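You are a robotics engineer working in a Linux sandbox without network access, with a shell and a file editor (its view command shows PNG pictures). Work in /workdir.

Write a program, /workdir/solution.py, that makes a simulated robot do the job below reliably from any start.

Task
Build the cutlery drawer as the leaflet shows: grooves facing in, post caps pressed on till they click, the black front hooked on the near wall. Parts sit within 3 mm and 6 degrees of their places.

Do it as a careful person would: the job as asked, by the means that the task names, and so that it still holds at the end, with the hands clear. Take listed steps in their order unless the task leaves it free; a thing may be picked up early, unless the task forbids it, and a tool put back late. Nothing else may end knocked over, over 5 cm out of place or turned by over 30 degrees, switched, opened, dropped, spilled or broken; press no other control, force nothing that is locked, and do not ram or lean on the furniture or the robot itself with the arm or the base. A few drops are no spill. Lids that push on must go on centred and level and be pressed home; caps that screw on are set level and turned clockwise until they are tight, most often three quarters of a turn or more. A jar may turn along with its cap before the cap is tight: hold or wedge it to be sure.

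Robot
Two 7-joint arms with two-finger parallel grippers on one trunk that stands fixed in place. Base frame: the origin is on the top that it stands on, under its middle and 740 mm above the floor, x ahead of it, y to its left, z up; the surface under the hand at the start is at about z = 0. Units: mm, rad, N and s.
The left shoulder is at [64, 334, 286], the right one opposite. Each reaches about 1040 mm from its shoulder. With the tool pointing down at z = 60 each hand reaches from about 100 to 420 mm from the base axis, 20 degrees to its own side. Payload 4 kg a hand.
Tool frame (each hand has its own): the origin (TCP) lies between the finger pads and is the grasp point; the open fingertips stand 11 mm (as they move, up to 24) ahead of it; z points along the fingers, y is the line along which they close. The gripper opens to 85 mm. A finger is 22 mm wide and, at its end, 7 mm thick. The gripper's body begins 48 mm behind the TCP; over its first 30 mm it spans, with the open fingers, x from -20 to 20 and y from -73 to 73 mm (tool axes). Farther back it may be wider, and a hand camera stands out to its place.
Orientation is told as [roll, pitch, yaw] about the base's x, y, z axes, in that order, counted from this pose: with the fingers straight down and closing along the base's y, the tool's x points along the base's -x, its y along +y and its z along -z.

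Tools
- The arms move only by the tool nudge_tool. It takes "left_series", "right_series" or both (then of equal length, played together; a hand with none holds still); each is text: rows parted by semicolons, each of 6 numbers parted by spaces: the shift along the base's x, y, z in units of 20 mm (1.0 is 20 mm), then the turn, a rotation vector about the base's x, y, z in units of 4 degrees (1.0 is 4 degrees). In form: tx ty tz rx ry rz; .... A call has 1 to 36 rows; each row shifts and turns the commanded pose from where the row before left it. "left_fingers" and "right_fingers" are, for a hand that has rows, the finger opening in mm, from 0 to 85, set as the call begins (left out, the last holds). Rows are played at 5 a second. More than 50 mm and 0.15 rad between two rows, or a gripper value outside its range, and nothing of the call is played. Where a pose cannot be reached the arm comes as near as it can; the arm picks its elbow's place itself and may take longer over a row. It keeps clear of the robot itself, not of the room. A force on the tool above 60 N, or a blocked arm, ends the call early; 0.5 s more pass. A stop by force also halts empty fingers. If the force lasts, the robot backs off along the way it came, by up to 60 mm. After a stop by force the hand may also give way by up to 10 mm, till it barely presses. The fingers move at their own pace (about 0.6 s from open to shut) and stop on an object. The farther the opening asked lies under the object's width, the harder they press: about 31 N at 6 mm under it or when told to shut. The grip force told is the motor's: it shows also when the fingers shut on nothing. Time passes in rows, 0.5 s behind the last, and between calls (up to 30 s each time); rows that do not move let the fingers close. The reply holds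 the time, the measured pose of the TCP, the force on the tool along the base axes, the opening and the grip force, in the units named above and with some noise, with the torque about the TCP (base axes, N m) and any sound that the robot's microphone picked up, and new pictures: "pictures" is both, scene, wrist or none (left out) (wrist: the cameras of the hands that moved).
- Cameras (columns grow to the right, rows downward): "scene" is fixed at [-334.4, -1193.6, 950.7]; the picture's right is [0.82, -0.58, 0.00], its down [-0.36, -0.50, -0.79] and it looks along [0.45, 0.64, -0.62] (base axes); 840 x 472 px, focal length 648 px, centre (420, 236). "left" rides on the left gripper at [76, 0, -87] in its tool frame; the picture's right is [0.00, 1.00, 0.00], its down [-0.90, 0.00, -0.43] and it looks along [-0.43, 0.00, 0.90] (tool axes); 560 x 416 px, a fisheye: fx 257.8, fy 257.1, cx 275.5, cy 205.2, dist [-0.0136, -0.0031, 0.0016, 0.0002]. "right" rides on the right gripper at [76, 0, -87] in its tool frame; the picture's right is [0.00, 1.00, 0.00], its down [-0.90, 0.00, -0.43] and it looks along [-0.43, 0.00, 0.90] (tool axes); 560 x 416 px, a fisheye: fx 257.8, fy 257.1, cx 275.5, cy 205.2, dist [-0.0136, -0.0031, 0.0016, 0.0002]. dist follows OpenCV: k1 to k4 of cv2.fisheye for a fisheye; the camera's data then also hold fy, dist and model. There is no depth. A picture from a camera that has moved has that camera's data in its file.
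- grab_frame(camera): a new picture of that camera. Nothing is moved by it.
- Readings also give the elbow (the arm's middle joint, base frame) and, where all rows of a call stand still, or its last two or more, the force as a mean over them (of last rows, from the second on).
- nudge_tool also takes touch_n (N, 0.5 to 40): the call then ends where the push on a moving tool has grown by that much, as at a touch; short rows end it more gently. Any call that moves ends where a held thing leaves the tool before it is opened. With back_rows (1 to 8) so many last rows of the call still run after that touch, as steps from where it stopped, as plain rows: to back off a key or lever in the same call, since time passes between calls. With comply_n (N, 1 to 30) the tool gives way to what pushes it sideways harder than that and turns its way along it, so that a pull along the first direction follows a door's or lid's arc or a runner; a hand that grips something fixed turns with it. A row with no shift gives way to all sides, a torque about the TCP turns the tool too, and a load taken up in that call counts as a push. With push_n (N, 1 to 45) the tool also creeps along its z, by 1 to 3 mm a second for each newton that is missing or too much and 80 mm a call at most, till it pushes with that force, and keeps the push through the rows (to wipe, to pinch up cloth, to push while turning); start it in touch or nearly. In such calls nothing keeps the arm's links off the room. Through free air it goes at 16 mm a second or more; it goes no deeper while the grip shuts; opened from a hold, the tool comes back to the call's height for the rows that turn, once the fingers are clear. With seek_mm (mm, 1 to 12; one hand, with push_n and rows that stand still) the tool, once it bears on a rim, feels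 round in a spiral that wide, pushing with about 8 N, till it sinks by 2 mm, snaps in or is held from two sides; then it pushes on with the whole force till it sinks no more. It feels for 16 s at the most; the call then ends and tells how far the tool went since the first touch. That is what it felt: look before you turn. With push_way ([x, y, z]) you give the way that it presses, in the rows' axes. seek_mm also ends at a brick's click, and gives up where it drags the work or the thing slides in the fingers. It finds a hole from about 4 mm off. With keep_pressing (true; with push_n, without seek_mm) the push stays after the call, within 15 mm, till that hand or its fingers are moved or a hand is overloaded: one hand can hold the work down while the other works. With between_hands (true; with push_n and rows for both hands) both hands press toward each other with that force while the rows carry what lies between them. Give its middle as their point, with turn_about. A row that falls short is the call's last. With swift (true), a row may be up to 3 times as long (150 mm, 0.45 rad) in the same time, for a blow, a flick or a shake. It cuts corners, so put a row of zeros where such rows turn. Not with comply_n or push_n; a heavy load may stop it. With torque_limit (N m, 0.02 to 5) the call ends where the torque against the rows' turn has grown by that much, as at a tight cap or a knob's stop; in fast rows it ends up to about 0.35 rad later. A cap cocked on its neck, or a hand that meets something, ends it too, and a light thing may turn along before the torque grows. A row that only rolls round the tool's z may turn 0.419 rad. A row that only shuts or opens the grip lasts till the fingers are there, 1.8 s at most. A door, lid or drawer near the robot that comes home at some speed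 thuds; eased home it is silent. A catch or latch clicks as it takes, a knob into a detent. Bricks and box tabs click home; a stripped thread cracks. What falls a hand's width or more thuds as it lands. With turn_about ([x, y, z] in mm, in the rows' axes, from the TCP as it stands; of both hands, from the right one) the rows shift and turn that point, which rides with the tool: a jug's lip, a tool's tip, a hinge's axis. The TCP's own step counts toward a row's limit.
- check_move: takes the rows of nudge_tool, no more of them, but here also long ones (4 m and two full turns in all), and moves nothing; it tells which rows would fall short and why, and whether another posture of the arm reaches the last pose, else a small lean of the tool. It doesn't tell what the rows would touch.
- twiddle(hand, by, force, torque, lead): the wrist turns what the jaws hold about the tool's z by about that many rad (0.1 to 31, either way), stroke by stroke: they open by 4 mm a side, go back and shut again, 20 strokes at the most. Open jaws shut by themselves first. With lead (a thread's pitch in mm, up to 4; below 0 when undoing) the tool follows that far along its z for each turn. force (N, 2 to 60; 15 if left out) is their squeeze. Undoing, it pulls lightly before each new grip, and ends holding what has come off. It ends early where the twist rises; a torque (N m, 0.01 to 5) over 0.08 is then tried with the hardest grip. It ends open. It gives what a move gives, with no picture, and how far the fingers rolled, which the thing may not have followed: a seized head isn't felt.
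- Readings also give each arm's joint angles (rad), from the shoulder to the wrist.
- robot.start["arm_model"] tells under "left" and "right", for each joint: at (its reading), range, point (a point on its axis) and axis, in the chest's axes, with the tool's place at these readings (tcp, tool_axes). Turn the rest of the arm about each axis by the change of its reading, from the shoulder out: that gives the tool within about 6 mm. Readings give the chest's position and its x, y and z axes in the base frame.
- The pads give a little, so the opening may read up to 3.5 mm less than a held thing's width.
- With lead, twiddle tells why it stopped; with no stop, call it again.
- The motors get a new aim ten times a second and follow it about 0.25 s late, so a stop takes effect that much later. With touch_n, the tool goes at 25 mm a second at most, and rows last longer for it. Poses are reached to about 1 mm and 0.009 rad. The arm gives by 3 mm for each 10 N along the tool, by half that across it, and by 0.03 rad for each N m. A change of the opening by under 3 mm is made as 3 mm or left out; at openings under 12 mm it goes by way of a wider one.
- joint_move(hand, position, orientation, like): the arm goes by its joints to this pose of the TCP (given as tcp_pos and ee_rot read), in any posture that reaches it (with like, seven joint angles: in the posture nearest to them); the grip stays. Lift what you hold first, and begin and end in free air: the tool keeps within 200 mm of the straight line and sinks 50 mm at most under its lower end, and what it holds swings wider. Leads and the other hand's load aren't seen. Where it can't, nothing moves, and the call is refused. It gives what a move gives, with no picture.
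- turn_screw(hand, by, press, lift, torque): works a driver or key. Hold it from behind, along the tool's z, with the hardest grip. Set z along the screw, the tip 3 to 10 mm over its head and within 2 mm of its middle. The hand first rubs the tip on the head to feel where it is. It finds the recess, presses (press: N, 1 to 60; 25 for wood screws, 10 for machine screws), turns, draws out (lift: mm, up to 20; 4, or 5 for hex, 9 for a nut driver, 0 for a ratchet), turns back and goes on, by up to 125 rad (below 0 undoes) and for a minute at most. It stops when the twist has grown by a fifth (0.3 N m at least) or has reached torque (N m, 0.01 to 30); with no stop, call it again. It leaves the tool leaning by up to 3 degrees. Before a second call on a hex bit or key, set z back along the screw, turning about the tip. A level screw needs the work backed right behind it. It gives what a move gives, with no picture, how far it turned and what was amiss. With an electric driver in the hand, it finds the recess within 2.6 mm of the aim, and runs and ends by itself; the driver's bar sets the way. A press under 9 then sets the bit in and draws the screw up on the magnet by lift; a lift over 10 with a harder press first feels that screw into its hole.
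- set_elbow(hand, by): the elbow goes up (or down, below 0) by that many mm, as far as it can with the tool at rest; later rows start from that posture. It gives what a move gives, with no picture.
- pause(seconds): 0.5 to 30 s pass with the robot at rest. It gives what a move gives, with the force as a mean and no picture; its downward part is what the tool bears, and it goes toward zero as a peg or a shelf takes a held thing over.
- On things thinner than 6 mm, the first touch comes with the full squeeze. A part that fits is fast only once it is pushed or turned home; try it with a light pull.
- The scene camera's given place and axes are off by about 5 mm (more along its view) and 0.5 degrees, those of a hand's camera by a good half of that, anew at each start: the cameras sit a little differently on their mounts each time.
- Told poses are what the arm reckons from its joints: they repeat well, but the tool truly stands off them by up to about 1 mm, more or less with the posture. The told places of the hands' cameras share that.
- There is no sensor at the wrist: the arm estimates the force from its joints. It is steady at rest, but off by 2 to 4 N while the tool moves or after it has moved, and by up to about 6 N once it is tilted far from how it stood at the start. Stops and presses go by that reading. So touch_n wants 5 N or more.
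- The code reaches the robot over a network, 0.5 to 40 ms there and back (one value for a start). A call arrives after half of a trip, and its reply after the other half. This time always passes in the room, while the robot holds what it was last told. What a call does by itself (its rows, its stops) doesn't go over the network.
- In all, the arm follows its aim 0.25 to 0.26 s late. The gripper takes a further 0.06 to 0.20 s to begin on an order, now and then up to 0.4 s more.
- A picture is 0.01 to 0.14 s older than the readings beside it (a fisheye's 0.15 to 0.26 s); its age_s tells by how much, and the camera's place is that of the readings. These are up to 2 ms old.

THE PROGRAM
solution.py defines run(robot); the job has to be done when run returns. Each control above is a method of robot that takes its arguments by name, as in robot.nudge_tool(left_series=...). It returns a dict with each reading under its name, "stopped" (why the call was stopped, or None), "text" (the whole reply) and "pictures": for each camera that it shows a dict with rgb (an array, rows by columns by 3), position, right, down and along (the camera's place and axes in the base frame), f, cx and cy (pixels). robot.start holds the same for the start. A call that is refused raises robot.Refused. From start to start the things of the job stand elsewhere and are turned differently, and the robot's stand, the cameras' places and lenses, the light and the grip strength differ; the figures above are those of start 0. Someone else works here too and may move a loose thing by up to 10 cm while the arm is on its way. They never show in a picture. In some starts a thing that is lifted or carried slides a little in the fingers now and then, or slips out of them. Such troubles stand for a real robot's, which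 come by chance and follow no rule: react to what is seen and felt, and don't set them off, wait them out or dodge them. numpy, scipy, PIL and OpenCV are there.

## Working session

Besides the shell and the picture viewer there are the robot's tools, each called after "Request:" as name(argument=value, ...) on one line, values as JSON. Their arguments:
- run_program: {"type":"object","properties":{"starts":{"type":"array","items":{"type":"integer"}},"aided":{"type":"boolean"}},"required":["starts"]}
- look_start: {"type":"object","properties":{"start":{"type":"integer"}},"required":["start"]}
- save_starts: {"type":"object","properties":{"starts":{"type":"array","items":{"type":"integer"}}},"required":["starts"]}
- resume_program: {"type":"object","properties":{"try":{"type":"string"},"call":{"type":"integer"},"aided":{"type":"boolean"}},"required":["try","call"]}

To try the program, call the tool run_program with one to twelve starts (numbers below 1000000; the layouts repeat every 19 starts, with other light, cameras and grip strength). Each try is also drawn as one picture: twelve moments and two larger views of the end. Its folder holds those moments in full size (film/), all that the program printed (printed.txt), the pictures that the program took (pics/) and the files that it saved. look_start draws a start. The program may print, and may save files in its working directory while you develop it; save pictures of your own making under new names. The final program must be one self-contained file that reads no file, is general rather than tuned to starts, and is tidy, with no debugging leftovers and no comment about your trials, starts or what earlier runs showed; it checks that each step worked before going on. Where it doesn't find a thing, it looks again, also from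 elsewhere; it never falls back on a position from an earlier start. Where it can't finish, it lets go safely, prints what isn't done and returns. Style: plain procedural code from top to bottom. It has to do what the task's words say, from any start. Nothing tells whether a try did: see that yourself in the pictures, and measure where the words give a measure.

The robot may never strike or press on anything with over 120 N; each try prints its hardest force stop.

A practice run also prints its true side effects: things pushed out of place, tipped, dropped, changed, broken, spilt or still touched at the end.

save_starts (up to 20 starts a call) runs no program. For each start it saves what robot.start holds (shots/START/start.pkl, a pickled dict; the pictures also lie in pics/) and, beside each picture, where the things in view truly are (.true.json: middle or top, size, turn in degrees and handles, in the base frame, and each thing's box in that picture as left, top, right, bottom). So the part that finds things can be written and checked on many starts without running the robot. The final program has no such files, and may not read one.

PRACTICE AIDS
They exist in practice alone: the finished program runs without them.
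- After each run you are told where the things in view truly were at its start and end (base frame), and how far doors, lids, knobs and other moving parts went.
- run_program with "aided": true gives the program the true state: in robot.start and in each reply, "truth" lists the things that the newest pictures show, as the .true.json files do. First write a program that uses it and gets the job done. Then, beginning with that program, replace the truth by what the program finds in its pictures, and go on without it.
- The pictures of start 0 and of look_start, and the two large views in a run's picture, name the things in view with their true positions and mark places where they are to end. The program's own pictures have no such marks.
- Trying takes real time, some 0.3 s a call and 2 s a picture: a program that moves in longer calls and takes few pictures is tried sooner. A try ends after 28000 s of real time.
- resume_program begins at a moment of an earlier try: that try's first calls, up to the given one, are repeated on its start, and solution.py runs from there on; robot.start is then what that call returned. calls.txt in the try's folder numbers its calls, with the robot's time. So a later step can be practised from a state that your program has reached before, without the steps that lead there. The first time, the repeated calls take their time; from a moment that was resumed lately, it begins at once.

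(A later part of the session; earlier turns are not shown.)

```bash
cd /workdir && ls && wc -l src/*.py dev/*.py && cat src/10_shapes.py
```

```text
__pycache__
dev
log.txt
mk.sh
pics
runs
shots
solution.py
src
src_012
src_014
start0
tab.py
  197 src/10_shapes.py
  168 src/20_vision.py
  165 src/30_search.py
  240 src/40_arms.py
  523 src/50_steps.py
   57 dev/cal0.py
   79 dev/ds.py
   10 dev/ed.py
   71 dev/ev.py
   67 dev/fake.py
   50 dev/rec.py
   49 dev/vw.py
   22 dev/x1.py
   25 dev/x2.py
   24 dev/x3.py
   37 dev/x4.py
   20 dev/x5.py
   26 dev/x6.py
   69 dev/xlib.py
 1899 total
"""Builds the cutlery drawer in the leaflet's order.

Each part is found with the hand cameras, measured again from close by, gripped,
measured in the fingers, eased into its place and then checked there.
Units are mm, rad and N. Poses are 4 x 4 matrices in the robot's base frame.
"""
import itertools
from dataclasses import dataclass, replace
from types import SimpleNamespace

import cv2
import numpy as np
from scipy.ndimage import gaussian_filter1d, minimum_filter1d
from scipy.optimize import linear_sum_assignment
from scipy.spatial.transform import Rotation

HANDS = ("left", "right")
DEG = np.pi / 180
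cell = SimpleNamespace()  # what is known of the robot and the things, filled in by run()


class Trouble(Exception):
    """A step did not work out."""


class Lost(Trouble):
    """A part is not where it was thought to be."""


# ---------------------------------------------------------------- poses

def pose(x=0.0, y=0.0, z=0.0, rx=0.0, ry=0.0, rz=0.0):
    """A shift and a rotation vector as a pose."""
    matrix = np.eye(4)
    matrix[:3, :3] = cv2.Rodrigues(np.array([rx, ry, rz], float))[0]
    matrix[:3, 3] = x, y, z
    return matrix


def unpose(matrix):
    return np.r_[matrix[:3, 3], Rotation.from_matrix(matrix[:3, :3]).as_rotvec()]


def between(first, second):
    """The second pose in the axes of the first."""
    return np.linalg.inv(first) @ second


def apply(matrix, points):
    return np.asarray(points, float) @ matrix[:3, :3].T + matrix[:3, 3]


def raised(matrix, by):
    return pose(z=by) @ matrix


def at_height(matrix, z):
    return raised(matrix, z - matrix[2, 3])


def heading(matrix):
    return np.arctan2(matrix[1, 0], matrix[0, 0])


def wrap(angle):
    return (angle + np.pi) % (2 * np.pi) - np.pi


def unit(vectors):
    return vectors / (np.linalg.norm(vectors, axis=-1, keepdims=True) + 1e-12)


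DOWN = pose(rx=np.pi)  # fingers down, the camera on the +x side
HALF_TURN = pose(rz=np.pi)


# ---------------------------------------------------------------- shapes
# A shape is a set of boxes (x0, x1, y0, y1, z0, z1) with points along its edges. A part's
# x runs along it, its grooves or hooks face +y and its origin is the middle of its foot.

@dataclass(eq=False)
class Shape:
    name: str
    colour: str
    size: np.ndarray
    boxes: np.ndarray
    edges: np.ndarray
    bulk: np.ndarray  # its boxes and what else of it a hand has to keep clear of
    cuts: tuple = ()


@dataclass(eq=False)
class Part:
    form: Shape
    at: np.ndarray
    score: float = 0.0


def inside(boxes, points, margin=0.0):
    points = points[:, None]
    return ((points > boxes[:, 0::2] - margin) & (points < boxes[:, 1::2] + margin)).all(2).any(1)


def shape(name, colour, size, boxes, spacing=3.0, extras=()):
    """Each edge point has a tangent and the normals of the two faces that meet there."""
    boxes, axes, rows = np.array(boxes, float), np.eye(3), []
    for box, along in itertools.product(boxes, range(3)):
        a, b = (along + 1) % 3, (along + 2) % 3
        start, end = box[2 * along:2 * along + 2]
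        count = max(3, int((end - start) / spacing))
        for side_a, side_b in itertools.product((0, 1), repeat=2):
            corner = axes[a] * box[2 * a + side_a] + axes[b] * box[2 * b + side_b]
            for t in np.linspace(start, end, count + 2)[1:-1]:
                rows.append([corner + axes[along] * t, axes[along],
                             axes[a] * (2 * side_a - 1), axes[b] * (2 * side_b - 1)])
    rows = np.array(rows)
    point, first, second = rows[:, 0], 0.2 * rows[:, 2], 0.2 * rows[:, 3]
    covered = inside(boxes, point + first - second) | inside(boxes, point - first + second)
    return Shape(name, colour, np.array(size, float), boxes, rows[~covered], np.vstack([boxes, *extras]))


def spans(length, cuts):
    """The stretches of a board that its 7 mm cuts leave."""
    ends = [-length / 2] + [c + side for c in cuts for side in (-3.5, 3.5)] + [length / 2]
    return list(zip(ends[0::2], ends[1::2]))


def wall_shape(name, length, grooves):
    boxes = [(-length / 2, length / 2, -5, 1, 0, 60)]
    boxes += [(a, b, 1, 5, 0, 60) for a, b in spans(length, grooves)]
    wall = shape(name, "pale", (length, 10, 60), boxes)
    wall.cuts = grooves
    return wall


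def divider_shape(name, length, notches, whole, notched):
    boxes = [(-length / 2, length / 2, -3, 3, *whole)]
    boxes += [(a, b, -3, 3, *notched) for a, b in spans(length, notches)]
    return shape(name, "brown", (length, 6, 42), boxes)


def bin_shape():
    boxes = [(-39.5, 39.5, y, y + 2.2, 0, 56) for y in (-27.5, 25.3)]
    boxes += [(x, x + 2.2, -25.3, 25.3, 0, 56) for x in (-39.5, 37.3)]
    tub = shape("bin", "teal", (79, 55, 56), boxes + [(-37.3, 37.3, -25.3, 25.3, 0, 2)], 2.0)
    tub.edges = tub.edges[(np.abs(tub.edges[:, 0, :2]) < (33, 21)).any(1)]  # its corners are rounded
    return tub


def cap_shape():
    cap = shape("post cap", "black", (24, 24, 15), [(-8.4, 8.4, -8.4, 8.4, 0, 15)],
                extras=[(-12, 12, -6, 6, 0, 15), (-6, 6, -12, 12, 0, 15)])
    angles = np.arange(36) * 10 * DEG
    out = np.c_[np.cos(angles), np.sin(angles), 0 * angles]
    cap.edges = np.array([[11 * o + (0, 0, 15), (-o[1], o[0], 0), o, (0, 0, 1)] for o in out])
    return cap


def at_corners(boxes):
    """Boxes given about a post, outward, at all four posts."""
    return [(*sorted(x + np.sign(x) * np.array(box[:2])), *sorted(y + np.sign(y) * np.array(box[2:4])), *box[4:])
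            for (x, y), box in itertools.product(POSTS, boxes)]


def bottom_shape():
    post = [(-6, 12, -6, 12), (-12, -5.8, -12, -5.8), (5.8, 12, -12, -6), (-12, -6, 5.8, 12)]
    boxes = [(-102, 102, -142, 142, 4, FLOOR)] + at_corners([(*piece, FLOOR, RIM) for piece in post])
    pegs_and_jig = at_corners([(-6, 6, -6, 6, RIM, RIM + 8), (-13, 26, -26, 28, 0, 7)])
    bottom = shape("drawer bottom", "white", (204, 284, FLOOR), boxes, 4.0, pegs_and_jig)
    bottom.edges = bottom.edges[bottom.edges[:, 0, 2] >= FLOOR]
    return bottom


RACK, FLOOR, RIM = 4.0, 12.0, 72.0  # heights of the racks' slots, the drawer's floor and its posts
GROOVES = (-64, 0, 64)
POSTS = [(90, 130), (90, -130), (-90, 130), (-90, -130)]
BOTTOM = bottom_shape()
LONG_WALL = wall_shape("long wall", 245, GROOVES)
SHORT_WALL = wall_shape("short wall", 165, (0,))
LONG_DIVIDER = divider_shape("long divider", 257, GROOVES, (0, 21), (21, 42))
CROSS_DIVIDER = divider_shape("cross divider", 177, (0,), (21, 42), (0, 21))
BIN = bin_shape()
CAP = cap_shape()
FRONT = shape("front", "black", (284, 16, 80), [
    (-142, 142, -8, 8, 0, 80),
    (-116, -92, 8, 30, 65, 68), (-116, -92, 27, 30, 51, 65),
    (92, 116, 8, 30, 65, 68), (92, 116, 27, 30, 51, 65)], extras=[(-65, 65, -35, -8, 35, 45)])
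BOARDS = [LONG_WALL, SHORT_WALL, LONG_DIVIDER, CROSS_DIVIDER]
FORMS = BOARDS + [BIN, CAP, FRONT]
SEATS = {  # the leaflet's steps in order, in the drawer's frame
    LONG_WALL: [pose(90, 0, FLOOR, rz=np.pi / 2), pose(-90, 0, FLOOR, rz=-np.pi / 2)],
    SHORT_WALL: [pose(0, 130, FLOOR, rz=np.pi), pose(0, -130, FLOOR)],
    LONG_DIVIDER: [pose(0, 0, FLOOR, rz=np.pi / 2)],
    CROSS_DIVIDER: [pose(0, y, FLOOR) for y in GROOVES],
    BIN: [pose(-44, 32, FLOOR), pose(44, -32, FLOOR)],
    CAP: [pose(x, y, RIM) for x, y in POSTS],
    FRONT: [pose(-111, 0, 7, rz=-np.pi / 2)]}
```

```bash
cd /workdir && cat src/20_vision.py
```

```text
# ---------------------------------------------------------------- cameras

def project(view, points):
    """Columns and rows of points in a hand camera's fisheye picture."""
    local = (points - view.camera[:3, 3]) @ view.camera[:3, :3]
    off_axis = np.hypot(local[..., 0], local[..., 1])
    angle = np.arctan2(off_axis, local[..., 2])
    scale = angle * np.polyval(view.bend, angle ** 2) / np.maximum(off_axis, 1e-9)
    return local[..., :2] * scale[..., None] * view.focal + view.centre


def sample(image, pixels):
    """The picture's values at any array of pixels."""
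    flat = pixels.reshape(-1, 2).astype(np.float32)
    padded = np.resize(flat, (len(flat) // 1024 + 1, 1024, 2))
    values = cv2.remap(image, padded, None, cv2.INTER_LINEAR, borderMode=cv2.BORDER_REPLICATE)
    return values.reshape(-1, *image.shape[2:])[:len(flat)].reshape(pixels.shape[:-1] + image.shape[2:])


def finger_lead(width):
    """How far the fingertips stand ahead of the TCP at this opening."""
    return np.sqrt(57.0 ** 2 - (width / 2 - 5) ** 2) - 32.7


def hand_outline(width):
    """Boxes in the tool's frame that hide things from its camera."""
    boxes, lead, half = [(-22, 22, -42, 42, -200, -56)], finger_lead(width), width / 2
    for side in (-1, 1):
        boxes.append((-12.5, 12.5, *sorted(side * (half + np.array([-0.3, 12]))), -30, lead + 2))
        boxes.append((-21, 21, *sorted(side * (half + np.array([-0.6, 14]))), -45, lead - 41))
        boxes.append((-21, 21, *sorted(side * np.array([min(half, 5 + half / 2) - 0.6, half + 14])), -110, -38))
        boxes.append((-10, 10, *sorted(side * np.array([half + 10, 90])), -110, lead - 47))
    return np.array(boxes, float)


def make_view(hand, picture, tool, width):
    told = np.eye(4)
    told[:3] = np.array([picture[key] for key in ("right", "down", "along", "position")]).T
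    rgb = np.asarray(picture["rgb"], np.float32)
    return SimpleNamespace(
        hand=hand, rgb=rgb, maps={}, told=told, camera=told @ cell.mount[hand], tool=tool,
        outline=hand_outline(width), focal=np.array([picture["f"], picture["fy"]]),
        centre=np.array([picture["cx"], picture["cy"]]), bend=np.r_[picture["dist"][::-1], 1.0])


TINTS = {  # log(red/green), log(blue/green) and log(green) against the white plate: mean, spread
    "pale": ((0.13, -0.27, 0.0), (0.15, 0.13, 0.35)),
    "brown": ((0.42, -0.33, -1.05), (0.14, 0.20, 0.50)),
    "black": ((-0.02, 0.05, -1.1), (0.08, 0.09, 0.70)),
    "teal": ((-0.62, 0.04, -0.6), (0.24, 0.14, 0.70)),
    "white": ((0.0, -0.02, -0.1), (0.07, 0.09, 0.40))}


def likeness(view, colour):
    """How much each pixel has this colour, 0 to 1."""
    if colour not in view.maps:
        red, green, blue = cv2.split(np.log(cv2.GaussianBlur(view.rgb, (0, 0), 0.7) / cell.white[view.hand] + 0.02))
        mean, spread = TINTS[colour]
        tints = np.dstack([red - green, blue - green, green])
        view.maps[colour] = np.exp(-0.5 * (((tints - mean) / spread) ** 2).sum(2)).astype(np.float32)
    return view.maps[colour]


def crossed(boxes, frame, eye, points):
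    """Whether the line from each point to the eye passes through one of the boxes."""
    back = np.linalg.inv(frame)
    start = apply(back, points)[:, None]
    ray = apply(back, eye) - start + 1e-9
    hull = np.c_[boxes[:, 0::2].min(0), boxes[:, 1::2].max(0)].reshape(1, 6)
    hit = np.ones(len(points), bool)
    for group in (hull, boxes):
        first, second = ((group[:, k::2] - start[hit]) / ray[hit] for k in (0, 1))
        enter = np.maximum(np.minimum(first, second).max(2), 0)
        leave = np.minimum(np.maximum(first, second).min(2), 1)
        hit[hit] = (enter < leave).any(1)
    return hit


def visible(view, points, things=()):
    """Whether points are in the picture, hidden neither by the hand nor by things (shape, pose)."""
    pixels = project(view, points)
    size = np.array(view.rgb.shape[1::-1])
    shown = ((pixels > 5) & (pixels < size - 6)).all(1)
    shown &= np.linalg.norm(pixels - size / 2, axis=1) < size[0] / 2 - 12
    for boxes, frame in [(view.outline, view.tool)] + [(s.boxes, at) for s, at in things]:
        shown[shown] = ~crossed(boxes, frame, view.camera[:3, 3], points[shown])
    return shown


# ---------------------------------------------------------------- fitting a shape's edges

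def edges_in_view(view, form, at, others):
    """The edge points that this view should show."""
    edges = form.edges
    eye = apply(np.linalg.inv(at), view.camera[:3, 3])
    facing = np.einsum("nkj,nj->nk", edges[:, 2:], unit(eye - edges[:, 0]))
    edges = edges[(facing.max(1) > 0.15) & ((facing.min(1) < 0) | (form.name != BIN.name))]
    clear = edges[:, 0] + 0.3 * (edges[:, 2] + edges[:, 3])
    return edges[visible(view, apply(at, clear), [(form, at)] + list(others))]


def colour_steps(colours):
    """For rows of colours a quarter pixel apart: the strength of the step at each, plain and against the grain."""
    slope = 4 * np.linalg.norm(gaussian_filter1d(colours, 2.5, axis=1, order=1), axis=2)
    return slope, slope / (3.0 + 0.03 * gaussian_filter1d(colours.mean(2), 8, axis=1))


def edge_profiles(view, form, at, edges, reach):
    """The steps across each edge point, from the inside out. Bins and caps stand out by their tint alone."""
    pixels = project(view, apply(at, edges[:, 0]))
    along = unit(project(view, apply(at, edges[:, 0] + edges[:, 1])) - pixels)
    outward = project(view, apply(at, edges[:, 0] + (edges[:, 2] + edges[:, 3]) * (1, 1, 0))) - pixels
    across = along @ np.array([[0, 1], [-1, 0]])
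    across *= np.where((across * outward).sum(1) < 0, -1, 1)[:, None]
    steps = np.arange(-4 * reach - 8, 4 * reach + 9) / 4
    grid = pixels[:, None] + steps[:, None] * across[:, None]
    image = likeness(view, form.colour) if form in (BIN, CAP) else view.rgb
    profiles = np.mean([sample(image, grid + k * along[:, None]) for k in (-1.5, -0.5, 0.5, 1.5)], 0)
    if form in (BIN, CAP):
        slope = contrast = np.maximum(-60 * gaussian_filter1d(profiles, 3, axis=1, order=1), 0)
    else:
        slope, contrast = colour_steps(profiles)
    return pixels, across, slope[:, 8:-8], contrast[:, 8:-8]


def find_edges(view, form, at, edges, reach):
    """Where the picture has a step near each edge point, its direction and how sure that is."""
    pixels, across, slope, contrast = edge_profiles(view, form, at, edges, reach)
    steps = np.linspace(-reach, reach, slope.shape[1])
    peaks = (slope[:, 1:-1] >= slope[:, :-2]) & (slope[:, 1:-1] > slope[:, 2:])
    merit = peaks * (np.sqrt(contrast) * np.exp(-0.5 * (steps / reach) ** 2))[:, 1:-1]
    rows, best = np.arange(len(edges)), merit.argmax(1) + 1
    before, peak, after = (slope[rows, best + k] for k in (-1, 0, 1))
    nudge = np.clip((before - after) / (2 * (before - 2 * peak + after) - 1e-9), -1, 1) / 4
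    sure = np.clip(contrast[rows, best] - 0.6, 0, 1) * peaks.any(1)
    return pixels + across * (steps[best] + nudge)[:, None], across, sure


def settle(arrange, guess, spread, reaches):
    """Moves the unknowns till the edges of the (view, shape, pose, others) that arrange gives
    for them lie on the pictures' edges. Spread says how far each may be from its guess.
    Returns them, and each edge point with whether it was found."""
    guess, spread = np.array(guess, float), np.array(spread, float)
    values, free = guess.copy(), np.flatnonzero(spread)
    for reach in reaches:
        marks = []
        for view, form, at, others in arrange(values):
            edges = edges_in_view(view, form, at, others)
            marks.append((edges, *find_edges(view, form, at, edges, reach)))
        sure = np.concatenate([mark[3] for mark in marks])

        def misses(trial):
            return np.concatenate([((project(view, apply(at, edges[:, 0])) - found) * across).sum(1)
                                   for (view, _, at, _), (edges, found, across, _) in zip(arrange(trial), marks)])

        miss = misses(values)
        slopes = np.array([(misses(values + 0.01 * spread * np.eye(len(values))[k]) - miss) / 0.01 for k in free]).T
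        step = np.zeros(len(free))
        for scale in np.geomspace(reach, reach / 5, 8):
            weight = 2 * sure / (1 + ((miss + slopes @ step) / scale) ** 2) ** 2
            weighted = slopes.T * weight
            step = -np.linalg.solve(weighted @ slopes + np.eye(len(free)),
                                    weighted @ miss + (values - guess)[free] / spread[free])
        values[free] += step * spread[free]
    found = (np.abs(misses(values)) < 1.0) & (sure > 0.2)
    return values, np.concatenate([mark[0] for mark in marks]), found
```

```bash
cd /workdir && cat src/30_search.py
```

```text
# ---------------------------------------------------------------- finding things in pictures

def level_grid(origin, counts, step):
    """Points on the level plane around the origin; rows run along its x."""
    x, y = np.meshgrid(*[(np.arange(n) - (n - 1) / 2) * step for n in counts], indexing="ij")
    return apply(origin, np.stack([x, y, 0 * x], -1))


def spot_drawer(view):
    """The score and pose of the best white plate of the drawer's size with darker bench all round."""
    white = view.rgb.min(2) / np.percentile(view.rgb.min(2), 97)
    best = (-1.0, None)
    for yaw in np.arange(-42, 43, 3) * DEG:
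        points = level_grid(pose(*view.tool[:2, 3], FLOOR, rz=yaw), (150, 220), 4.0)
        shown = visible(view, points.reshape(-1, 3)).reshape(150, 220)
        plan = np.where(shown, np.minimum(sample(white, project(view, points)), 0.8), 0.4)
        sides = [np.roll(strip, side * (half - 1), axis) - np.roll(strip, side * (half + 2), axis)
                 for axis, half, strip in ((0, 25, cv2.blur(plan, (51, 3))), (1, 35, cv2.blur(plan, (3, 31))))
                 for side in (-1, 1)]
        score = np.min(sides, 0) + np.mean(sides, 0)
        peak = np.unravel_index(score.argmax(), score.shape)
        if score[peak] > best[0]:
            best = score[peak], pose(*points[peak][:2], rz=yaw)
    return best


def plan_of(colour, views, points):
    """How much the points have this colour, judged most by the views from straight above."""
    total, weights = 0.4e-6, 1e-6  # what no view shows stays undecided
    for view in views:
        ray = view.camera[:3, 3] - points
        distance = np.linalg.norm(ray, axis=-1)
        weight = (ray[..., 2] / distance) ** 4 * (200 / distance) ** 2
        weight[weight < 0.004] = 0
        weight[weight > 0] *= visible(view, points[weight > 0])
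        total, weights = total + weight * sample(likeness(view, colour), project(view, points)), weights + weight
    return (total / weights).astype(np.float32)


def top_pattern(form, yaw, step):
    """Weights that sum a plan over the form's top face, less its border and what is beyond a board's ends."""
    length, width = form.size[:2] / 2
    count = int((length + 26) / step) * 2 + 1
    x, y, _ = np.abs(level_grid(pose(rz=-yaw), (count, count), step)).transpose(2, 0, 1)
    outside = np.hypot(x, y) - length if form is CAP else np.maximum(x - length, y - width)
    if form is BIN:
        outside = np.abs(outside + 1.5) - 1.5
    areas = [(1, np.clip(0.5 - outside / step, 0, 1)), (-1, (outside > 2) & (outside < 7))]
    if length > 5 * width:
        areas.append((-0.8, (np.abs(x - length - 14) < 10) & (y < width)))
    return sum(weight * area / area.sum() for weight, area in areas)


def spot(form, views, origin, extent, step=2.0):
    """What looks like the form in an area around the origin, each with its score."""
    points = level_grid(at_height(origin, form.size[2] + 2), [int(e / step) for e in extent], step)
    plan = plan_of(form.colour, views, points)
    yaws = [0.0] if form is CAP else np.linspace(0, np.pi, 2 * int(form.size[0] / 4), endpoint=False)
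    best, best_yaw = np.full(plan.shape, -1.0), np.zeros(plan.shape)
    for yaw in yaws:
        score = cv2.filter2D(plan, -1, top_pattern(form, yaw, step), borderType=cv2.BORDER_CONSTANT)
        best_yaw[score > best] = yaw
        best = np.maximum(best, score)
    peaks = (best >= cv2.dilate(best, np.ones((9, 9)))) & (best > 0.25)
    return [Part(form, pose(*point[:2], 2, rz=heading(origin) + yaw), score)
            for score, point, yaw in zip(best[peaks], points[peaks], best_yaw[peaks])]


def leaflet_edge(views):
    """For places along the drawer's y, how far behind its middle the white of the leaflets begins."""
    points = level_grid(at_height(cell.drawer @ pose(165), 0), (20, 330), 4.0)
    white = cv2.blur(plan_of("white", views, points), (9, 1)) > 0.35
    first = np.where(white.any(0), white.argmax(0), len(white))
    return apply(np.linalg.inv(cell.drawer), points[0])[:, 1], minimum_filter1d(125 + 4 * first, 41)


def assembly(drawer):
    """The bottom and all that is built on it, as shapes and poses."""
    return [(BOTTOM, drawer)] + [(form, drawer @ local) for form, local in cell.built]


def scenery(but=None):
    return assembly(cell.drawer) + [(part.form, part.at) for part in cell.loose if part is not but]


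def overlaps(part, form, at):
    """Whether the part, seen from above, covers some of another thing."""
    length, width = part.form.size[:2] / 2
    points = apply(between(at, part.at), box_points([(-length, length, -width, width, 0, 0)], 4))
    return (np.abs(points[:, :2]) < form.size[:2] / 2 - 3 * (form is CAP)).all(1).any()


def free_seats(form):
    taken = [seat[:3, 3] for other, seat in cell.built if other is form]
    return [seat for seat in SEATS[form] if not any(np.allclose(seat[:3, 3], place) for place in taken)]


def in_stock(form):
    return [part for part in cell.loose if part.form is form]


def take_stock(views, origin, extent):
    """Adds the likeliest loose parts in an area to the stock, as many of each form as are missing."""
    wanted = [form for form in FORMS for _ in free_seats(form)[len(in_stock(form)):]]
    finds = [part for form in FORMS if form in wanted for part in spot(form, views, origin, extent)]
    for part in sorted(finds, key=lambda part: -part.score):
        taken = [(BOTTOM, cell.drawer)] + [(other.form, other.at) for other in cell.loose]
        if part.form in wanted and not any(overlaps(part, *other) for other in taken):
            wanted.remove(part.form)
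            cell.loose.append(part)
            measure(part, sorted(views, key=lambda view: np.linalg.norm(view.camera[:3, 3] - part.at[:3, 3]))[:2])


def outline_found(form, edges, found):
    """How well the outline of the form's top was found, 0 to 1."""
    top = edges[:, 0, 2] > form.size[2] - 0.1
    ends = top & (np.abs(edges[:, 0, 0]) > form.size[0] / 2 - 0.6)
    shares = [found[part].sum() / (part.sum() + 1) for part in (top, top if form is CAP else ends)]
    return np.sqrt(shares[0] * shares[1])


def grooves_seen(form, at, views):
    """How much darker a wall's top is at its grooves than across from them."""
    marks = np.array([[(x + dx, y, form.size[2]) for x in form.cuts for dx in (-1.5, 0, 1.5)] for y in (3.2, -3.2)])
    darker = 0.0
    for view in views:
        points = apply(at, marks)
        shown = visible(view, points[0]) & visible(view, points[1])
        light = np.log(sample(view.rgb[..., 1], project(view, points)) + 5)
        darker += ((light[1] - light[0]) * shown).mean()
    return darker


def measure(part, views):
    """Fits a standing part to the views and finds which way it faces. Returns how well it fits."""
    form, others, fits = part.form, scenery(part), []
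    turns = (0, np.pi) if form is FRONT or form.cuts else (0,)
    for turn, foot in itertools.product(turns, (0,) if form in (BIN, CAP) else (0, RACK)):
        start = at_height(part.at, foot) @ pose(rz=turn)
        values, edges, found = settle(
            lambda v: [(view, form, start @ pose(*v[:3], rz=v[3]), others) for view in views],
            np.zeros(4), (5, 5, 0.7, 0 if form is CAP else 0.06), (8, 5, 3, 2, 1.5))
        at, quality = start @ pose(*values[:3], rz=values[3]), outline_found(form, edges, found)
        right_way = not form.cuts or grooves_seen(form, at, views) > 0
        fits.append((right_way + quality + 2 * found.sum() / (len(found) + 1), quality, at))
    _, quality, part.at = max(fits, key=lambda fit: fit[0])
    return quality


def find_near(part, view):
    """Finds a part again in a close view. Returns whether it is there."""
    others = [(other.form, other.at) for other in cell.loose if other is not part] + [(BOTTOM, cell.drawer)]
    finds = [find for find in spot(part.form, [view], part.at, part.form.size[:2] + 200)
             if not any(overlaps(find, *other) for other in others)]
    before = part.at
    for find in sorted(finds, key=lambda find: np.linalg.norm(find.at[:2, 3] - before[:2, 3]) / 300 - find.score)[:3]:
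        part.at = find.at
        quality = measure(part, [view])
        trace("near", find.score, quality)
        if quality > (0.4 if part.form is CAP else 0.55):
            return True
    part.at = before
    return False
```

```bash
cd /workdir && cat src/40_arms.py
```

```text
# ---------------------------------------------------------------- what the arms can reach

UPPER_ARM, FOREARM, WRIST = 421.0, 314.0, 309.0
CAMERA = np.array([76.0, 0.0, -87.0])  # in the tool's frame
HIGH = 330.0  # a height of the TCP that clears all that stands on the bench


def posture(hand, tool):
    """Elbow, wrist, the wrist's bend and the last joint's angle, with the elbow up."""
    shoulder, along = cell.shoulder[hand], tool[:3, 2]
    wrist = tool[:3, 3] - WRIST * along
    span = np.linalg.norm(wrist - shoulder)
    out = (wrist - shoulder) / span
    cosine = np.clip((UPPER_ARM ** 2 + span ** 2 - FOREARM ** 2) / (2 * UPPER_ARM * span), -1, 1)
    elbow = shoulder + UPPER_ARM * (out * cosine + unit((0, 0, 1) - out * out[2]) * np.sqrt(1 - cosine ** 2))
    forearm = unit(wrist - elbow) @ tool[:3, :3]
    return elbow, wrist, np.arccos(forearm[2]), np.arctan2(forearm[1], forearm[0])


def box_points(boxes, spacing):
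    grids = [np.meshgrid(*[np.linspace(box[k], box[k + 1], int((box[k + 1] - box[k]) / spacing) + 2)
                           for k in (0, 2, 4)]) for box in boxes]
    return np.concatenate([np.stack(grid, -1).reshape(-1, 3) for grid in grids])


def hand_points(width):
    """Points of the fingers and their links, in slices, and of the gripper, its camera and the wrist."""
    lead, half, elbows = finger_lead(width), width / 2, 62 + width / 10
    slices = [(11, half + 7, lead), (11, half + 8, lead - 12), (12, half + 11, lead - 24), (14, half + 15, lead - 36),
              (20, half + 33, lead - 46), (20, elbows, -58 - width / 3), (20, elbows, -95)]
    finger = np.unique(box_points([(-x, x, half, y, z, z) for x, y, z in slices], 8), axis=0)
    body = box_points([(-20, 20, -25, 25, -60, -48), (-36, 36, -36, 36, -300, -70), (55, 98, -22, 22, -125, -76),
                       (40, 82, -45, 45, -200, -155)], 24)
    return np.concatenate([finger, finger * (1, -1, 1), body])


def strain(hand, tool, points):
    """0 for an easy pose, more towards the arm's limits, and infinite where the arm cannot
    take it or would bring the points (in the tool's frame) near the robot or the leaflets."""
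    elbow, wrist, bend, twist = posture(hand, tool)
    span = np.linalg.norm(wrist - cell.shoulder[hand])
    if not (252 < span < 727 and 0.25 < bend < 1.9):
        return np.inf
    points = apply(tool, points)
    from_mast = np.linalg.norm(np.linspace(elbow, wrist, 6)[:, :2], axis=1).min()
    for other, shoulder in cell.shoulder.items():
        room = np.where(points[:, 2] < 120, 54, 66 if other == hand else 80)
        if (np.linalg.norm(points[:, :2] - shoulder[:2], axis=1) < room).any():
            return np.inf
    if (np.linalg.norm(points[:, :2], axis=1) < 55).any() or from_mast < 100:
        return np.inf  # the mast between the arms
    if cell.drawer is not None:
        local = apply(np.linalg.inv(cell.drawer), points)
        room = np.interp(local[:, 1], *cell.leaflets) + np.minimum(0.45 * local[:, 2], 60)
        if ((local[:, 2] < 285) & (local[:, 0] > room)).any():
            return np.inf  # the leaflets that stand behind the drawer
    return np.maximum([(285 - span) / 30, (span - 600) / 100, (abs(twist) - 2.3) * 3, (160 - from_mast) / 25], 0).sum()


def easy(hand, tool, points):
    """The strain of a pose to stop at: the last joint must be off its stop there."""
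    return strain(hand, tool, points) if abs(posture(hand, tool)[3]) < 2.8 else np.inf


def yaw_and_lean(tool):
    """Splits the tool's orientation into a turn about the vertical and a lean from it."""
    x, y, z, w = Rotation.from_matrix(tool[:3, :3] @ DOWN[:3, :3]).as_quat()
    yaw = 2 * np.arctan2(z, w)
    return yaw, unpose(pose(rz=-yaw) @ tool @ DOWN)[3:]


def leg(start, end, turns):
    """Poses on the straight way to the end, one for each row, with so many extra full turns."""
    (yaw, lean), (end_yaw, end_lean) = yaw_and_lean(start), yaw_and_lean(end)
    turn = wrap(end_yaw - yaw) + 2 * np.pi * turns
    shift = end[:3, 3] - start[:3, 3]
    rows = int(max(np.linalg.norm(shift) / 42, np.hypot(turn, np.linalg.norm(end_lean - lean)) / 0.13)) + 1
    return [pose(*(start[:3, 3] + t * shift), rz=yaw + t * turn) @ pose(0, 0, 0, *(lean + t * (end_lean - lean))) @ DOWN
            for t in np.arange(1, rows + 1) / rows]


def route(hand, stops, points):
    """A way through the stops that keeps clear and keeps the last joint in range, or None."""
    way = [cell.aim[hand]]
    joint = cell.reading[hand + "_joint angles"][6] * cell.twist_sign[hand]
    for stop in stops:
        if stop is not stops[-1] and min(np.abs(stop - other).max() for other in (way[-1], stops[-1])) < 1e-6:
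            continue
        for turns in (0, 1, -1):
            poses = leg(way[-1], stop, turns)
            twists = np.unwrap([posture(hand, p)[3] for p in [way[-1]] + poses])
            twists += 2 * np.pi * np.round((joint - twists[0]) / (2 * np.pi))
            if np.abs(twists[1:]).max() < max(2.95, abs(twists[0]) + 0.02):
                break
        else:
            return None
        if not all(np.isfinite(strain(hand, p, points)) for p in poses[:-1]):
            return None
        way, joint = way + poses, twists[-1]
    return way[1:]


# ---------------------------------------------------------------- moving

def note(reply):
    cell.reading.update({key: value for key, value in reply.items() if key != "pictures"})
    return reply


def measured(hand):
    tool = pose(*cell.reading[hand + "_tcp_pos"])
    tool[:3, :3] = Rotation.from_euler("xyz", cell.reading[hand + "_ee_rot"]).as_matrix() @ np.diag([-1, 1, -1])
    return tool


def opening(hand):
    return cell.reading[hand + "_width"]


def play(hand, poses, fingers=None, **options):
    """Moves the hand's aim through the poses. Returns why it was stopped, or None."""
    if fingers is not None:
        options[hand + "_fingers"] = float(fingers)
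    for first in range(0, len(poses), 36):
        way = [cell.aim[hand]] + list(poses[first:first + 36])
        rows = [np.r_[(b[:3, 3] - a[:3, 3]) / 20, unpose(b @ np.linalg.inv(a))[3:] / (4 * DEG)]
                for a, b in zip(way, way[1:])]
        options[hand + "_series"] = "; ".join(" ".join("%.5f" % value for value in row) for row in rows)
        stopped = note(cell.robot.nudge_tool(**options))["stopped"]
        cell.aim[hand] = way[-1]
        if stopped:
            cell.aim[hand] = measured(hand)
            return stopped
    return None


def anchor(hand):
    """In free air: brings the reckoned aim to within the arm's smallest step of where the hand is."""
    tool, limit = measured(hand), np.repeat([0.35, 0.003], 3)
    cell.aim[hand] = tool @ pose(*np.clip(unpose(between(tool, cell.aim[hand])), -limit, limit))


def steps(start, end, length):
    """Poses on a short straight way, so many mm apart."""
    change = unpose(between(start, end))
    count = int(max(np.linalg.norm(change[:3]) / length, np.linalg.norm(change[3:]) / 0.1)) + 1
    return [start @ pose(*(change * k / count)) for k in range(1, count + 1)]


def glide(hand, tool, length=25.0, fingers=None, **options):
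    return play(hand, steps(cell.aim[hand], tool, length), fingers, **options)


def park_pose(hand):
    side = np.sign(cell.shoulder[hand][1])
    return pose(*(cell.shoulder[hand][:2] + (180, 270 * side)), HIGH, rz=side) @ DOWN


def detours(hand, tool, points):
    """Stops on the way to a pose: up, across and down; first straight and low, then round and high."""
    here, base = cell.aim[hand], cell.shoulder[hand][:2]
    level = 108 - min(apply(p, points)[:, 2].min() - p[2, 3] for p in (here, tool))
    outward = unit((here[:2, 3] + tool[:2, 3]) / 2 - base)
    hubs = [] if cell.drawer is None else [cell.drawer[:2, 3]]
    for height in (level, level + 70, max(HIGH, level + 205)):
        start, end = (at_height(p, max(p[2, 3], height)) for p in (here, tool))
        for hub in [None] + hubs + [base + 330 * outward, base + 480 * outward]:
            yield [start] + ([] if hub is None else [pose(*(hub - p[:2, 3])) @ p for p in (start, end)]) + [end, tool]
    chance = np.random.default_rng(0)
    for _ in range(300):
        start, end = (at_height(p, max(p[2, 3], level)) for p in (here, tool))
        hubs = [pose(*(p[:2, 3] + chance.normal(0, 130, 2)), level + chance.uniform(0, 220),
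                     rz=heading(p) + chance.normal(0, 0.8)) @ DOWN for p in (here, tool)]
        if all(np.isfinite(strain(hand, hub, points)) for hub in hubs):
            yield [start] + hubs + [end, tool]


def raise_elbow(hand):
    """Brings the elbow back up where it has sunk to one side."""
    sunk = posture(hand, measured(hand))[0] - cell.reading[hand + "_elbow"]
    if np.linalg.norm(sunk) > 60 and sunk[2] > 8:
        trace("elbow", np.round(sunk))
        try:
            note(cell.robot.set_elbow(hand=hand, by=300))
        except cell.robot.Refused:
            return
        anchor(hand)


def travel(hand, tool, load=None, fingers=None):
    """Takes the hand, with the points of its load, through free air to a pose."""
    other = HANDS[hand == "left"]
    if not cell.parked[other]:
        cell.parked[hand] = True
        park(other)
    points = hand_points(opening(hand) if fingers is None else max(opening(hand), fingers))[::3]
    if load is not None:
        points = np.concatenate([points, load])
    way = next(filter(None, (route(hand, stops, points) for stops in detours(hand, tool, points))), None)
    if way is None:
        raise Trouble("the %s hand finds no clear way" % hand)
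    cell.parked[hand] = False
    for stretch in np.array_split(way, len(way) // 16 + 1):
        raise_elbow(hand)
        stopped = play(hand, stretch, fingers)
        miss = unpose(between(stretch[-1], measured(hand)))
        if stopped:
            break
    anchor(hand)
    if stopped or np.linalg.norm(miss[:3]) > 5 or np.linalg.norm(miss[3:]) > 0.04:
        raise Trouble("the %s hand did not get there (%s)" % (hand, stopped or "it fell short"))


def park(hand):
    travel(hand, park_pose(hand))
    cell.parked[hand] = True


def look(hand):
    """A picture from the hand's camera, with the hand at rest."""
    reply = note(cell.robot.nudge_tool(**{hand + "_series": "0 0 0 0 0 0"}, pictures="wrist"))
    return make_view(hand, reply["pictures"][hand], measured(hand), opening(hand))


def wake(robot):
    """Takes in the robot's state and lifts both hands clear."""
    model = robot.start["arm_model"]
    cell.robot, cell.reading, cell.drawer, cell.leaflets = robot, {}, None, ([0], [125])
    cell.built, cell.loose, cell.shunned, cell.white, cell.load = [], [], [], {}, None
    note(robot.start)
    chest = np.array(robot.start["chest position"])
    cell.shoulder = {h: chest + (*model[h]["point"][0][:2], model[h]["point"][1][2]) for h in HANDS}
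    cell.twist_sign = {h: -np.sign(np.dot(model[h]["axis"][6], model[h]["tool_axes"][2])) for h in HANDS}
    cell.mount = {h: np.eye(4) for h in HANDS}
    cell.aim = {h: measured(h) for h in HANDS}
    cell.parked = {h: True for h in HANDS}
    for hand in HANDS:
        glide(hand, at_height(cell.aim[hand], max(HIGH, cell.aim[hand][2, 3])))
```

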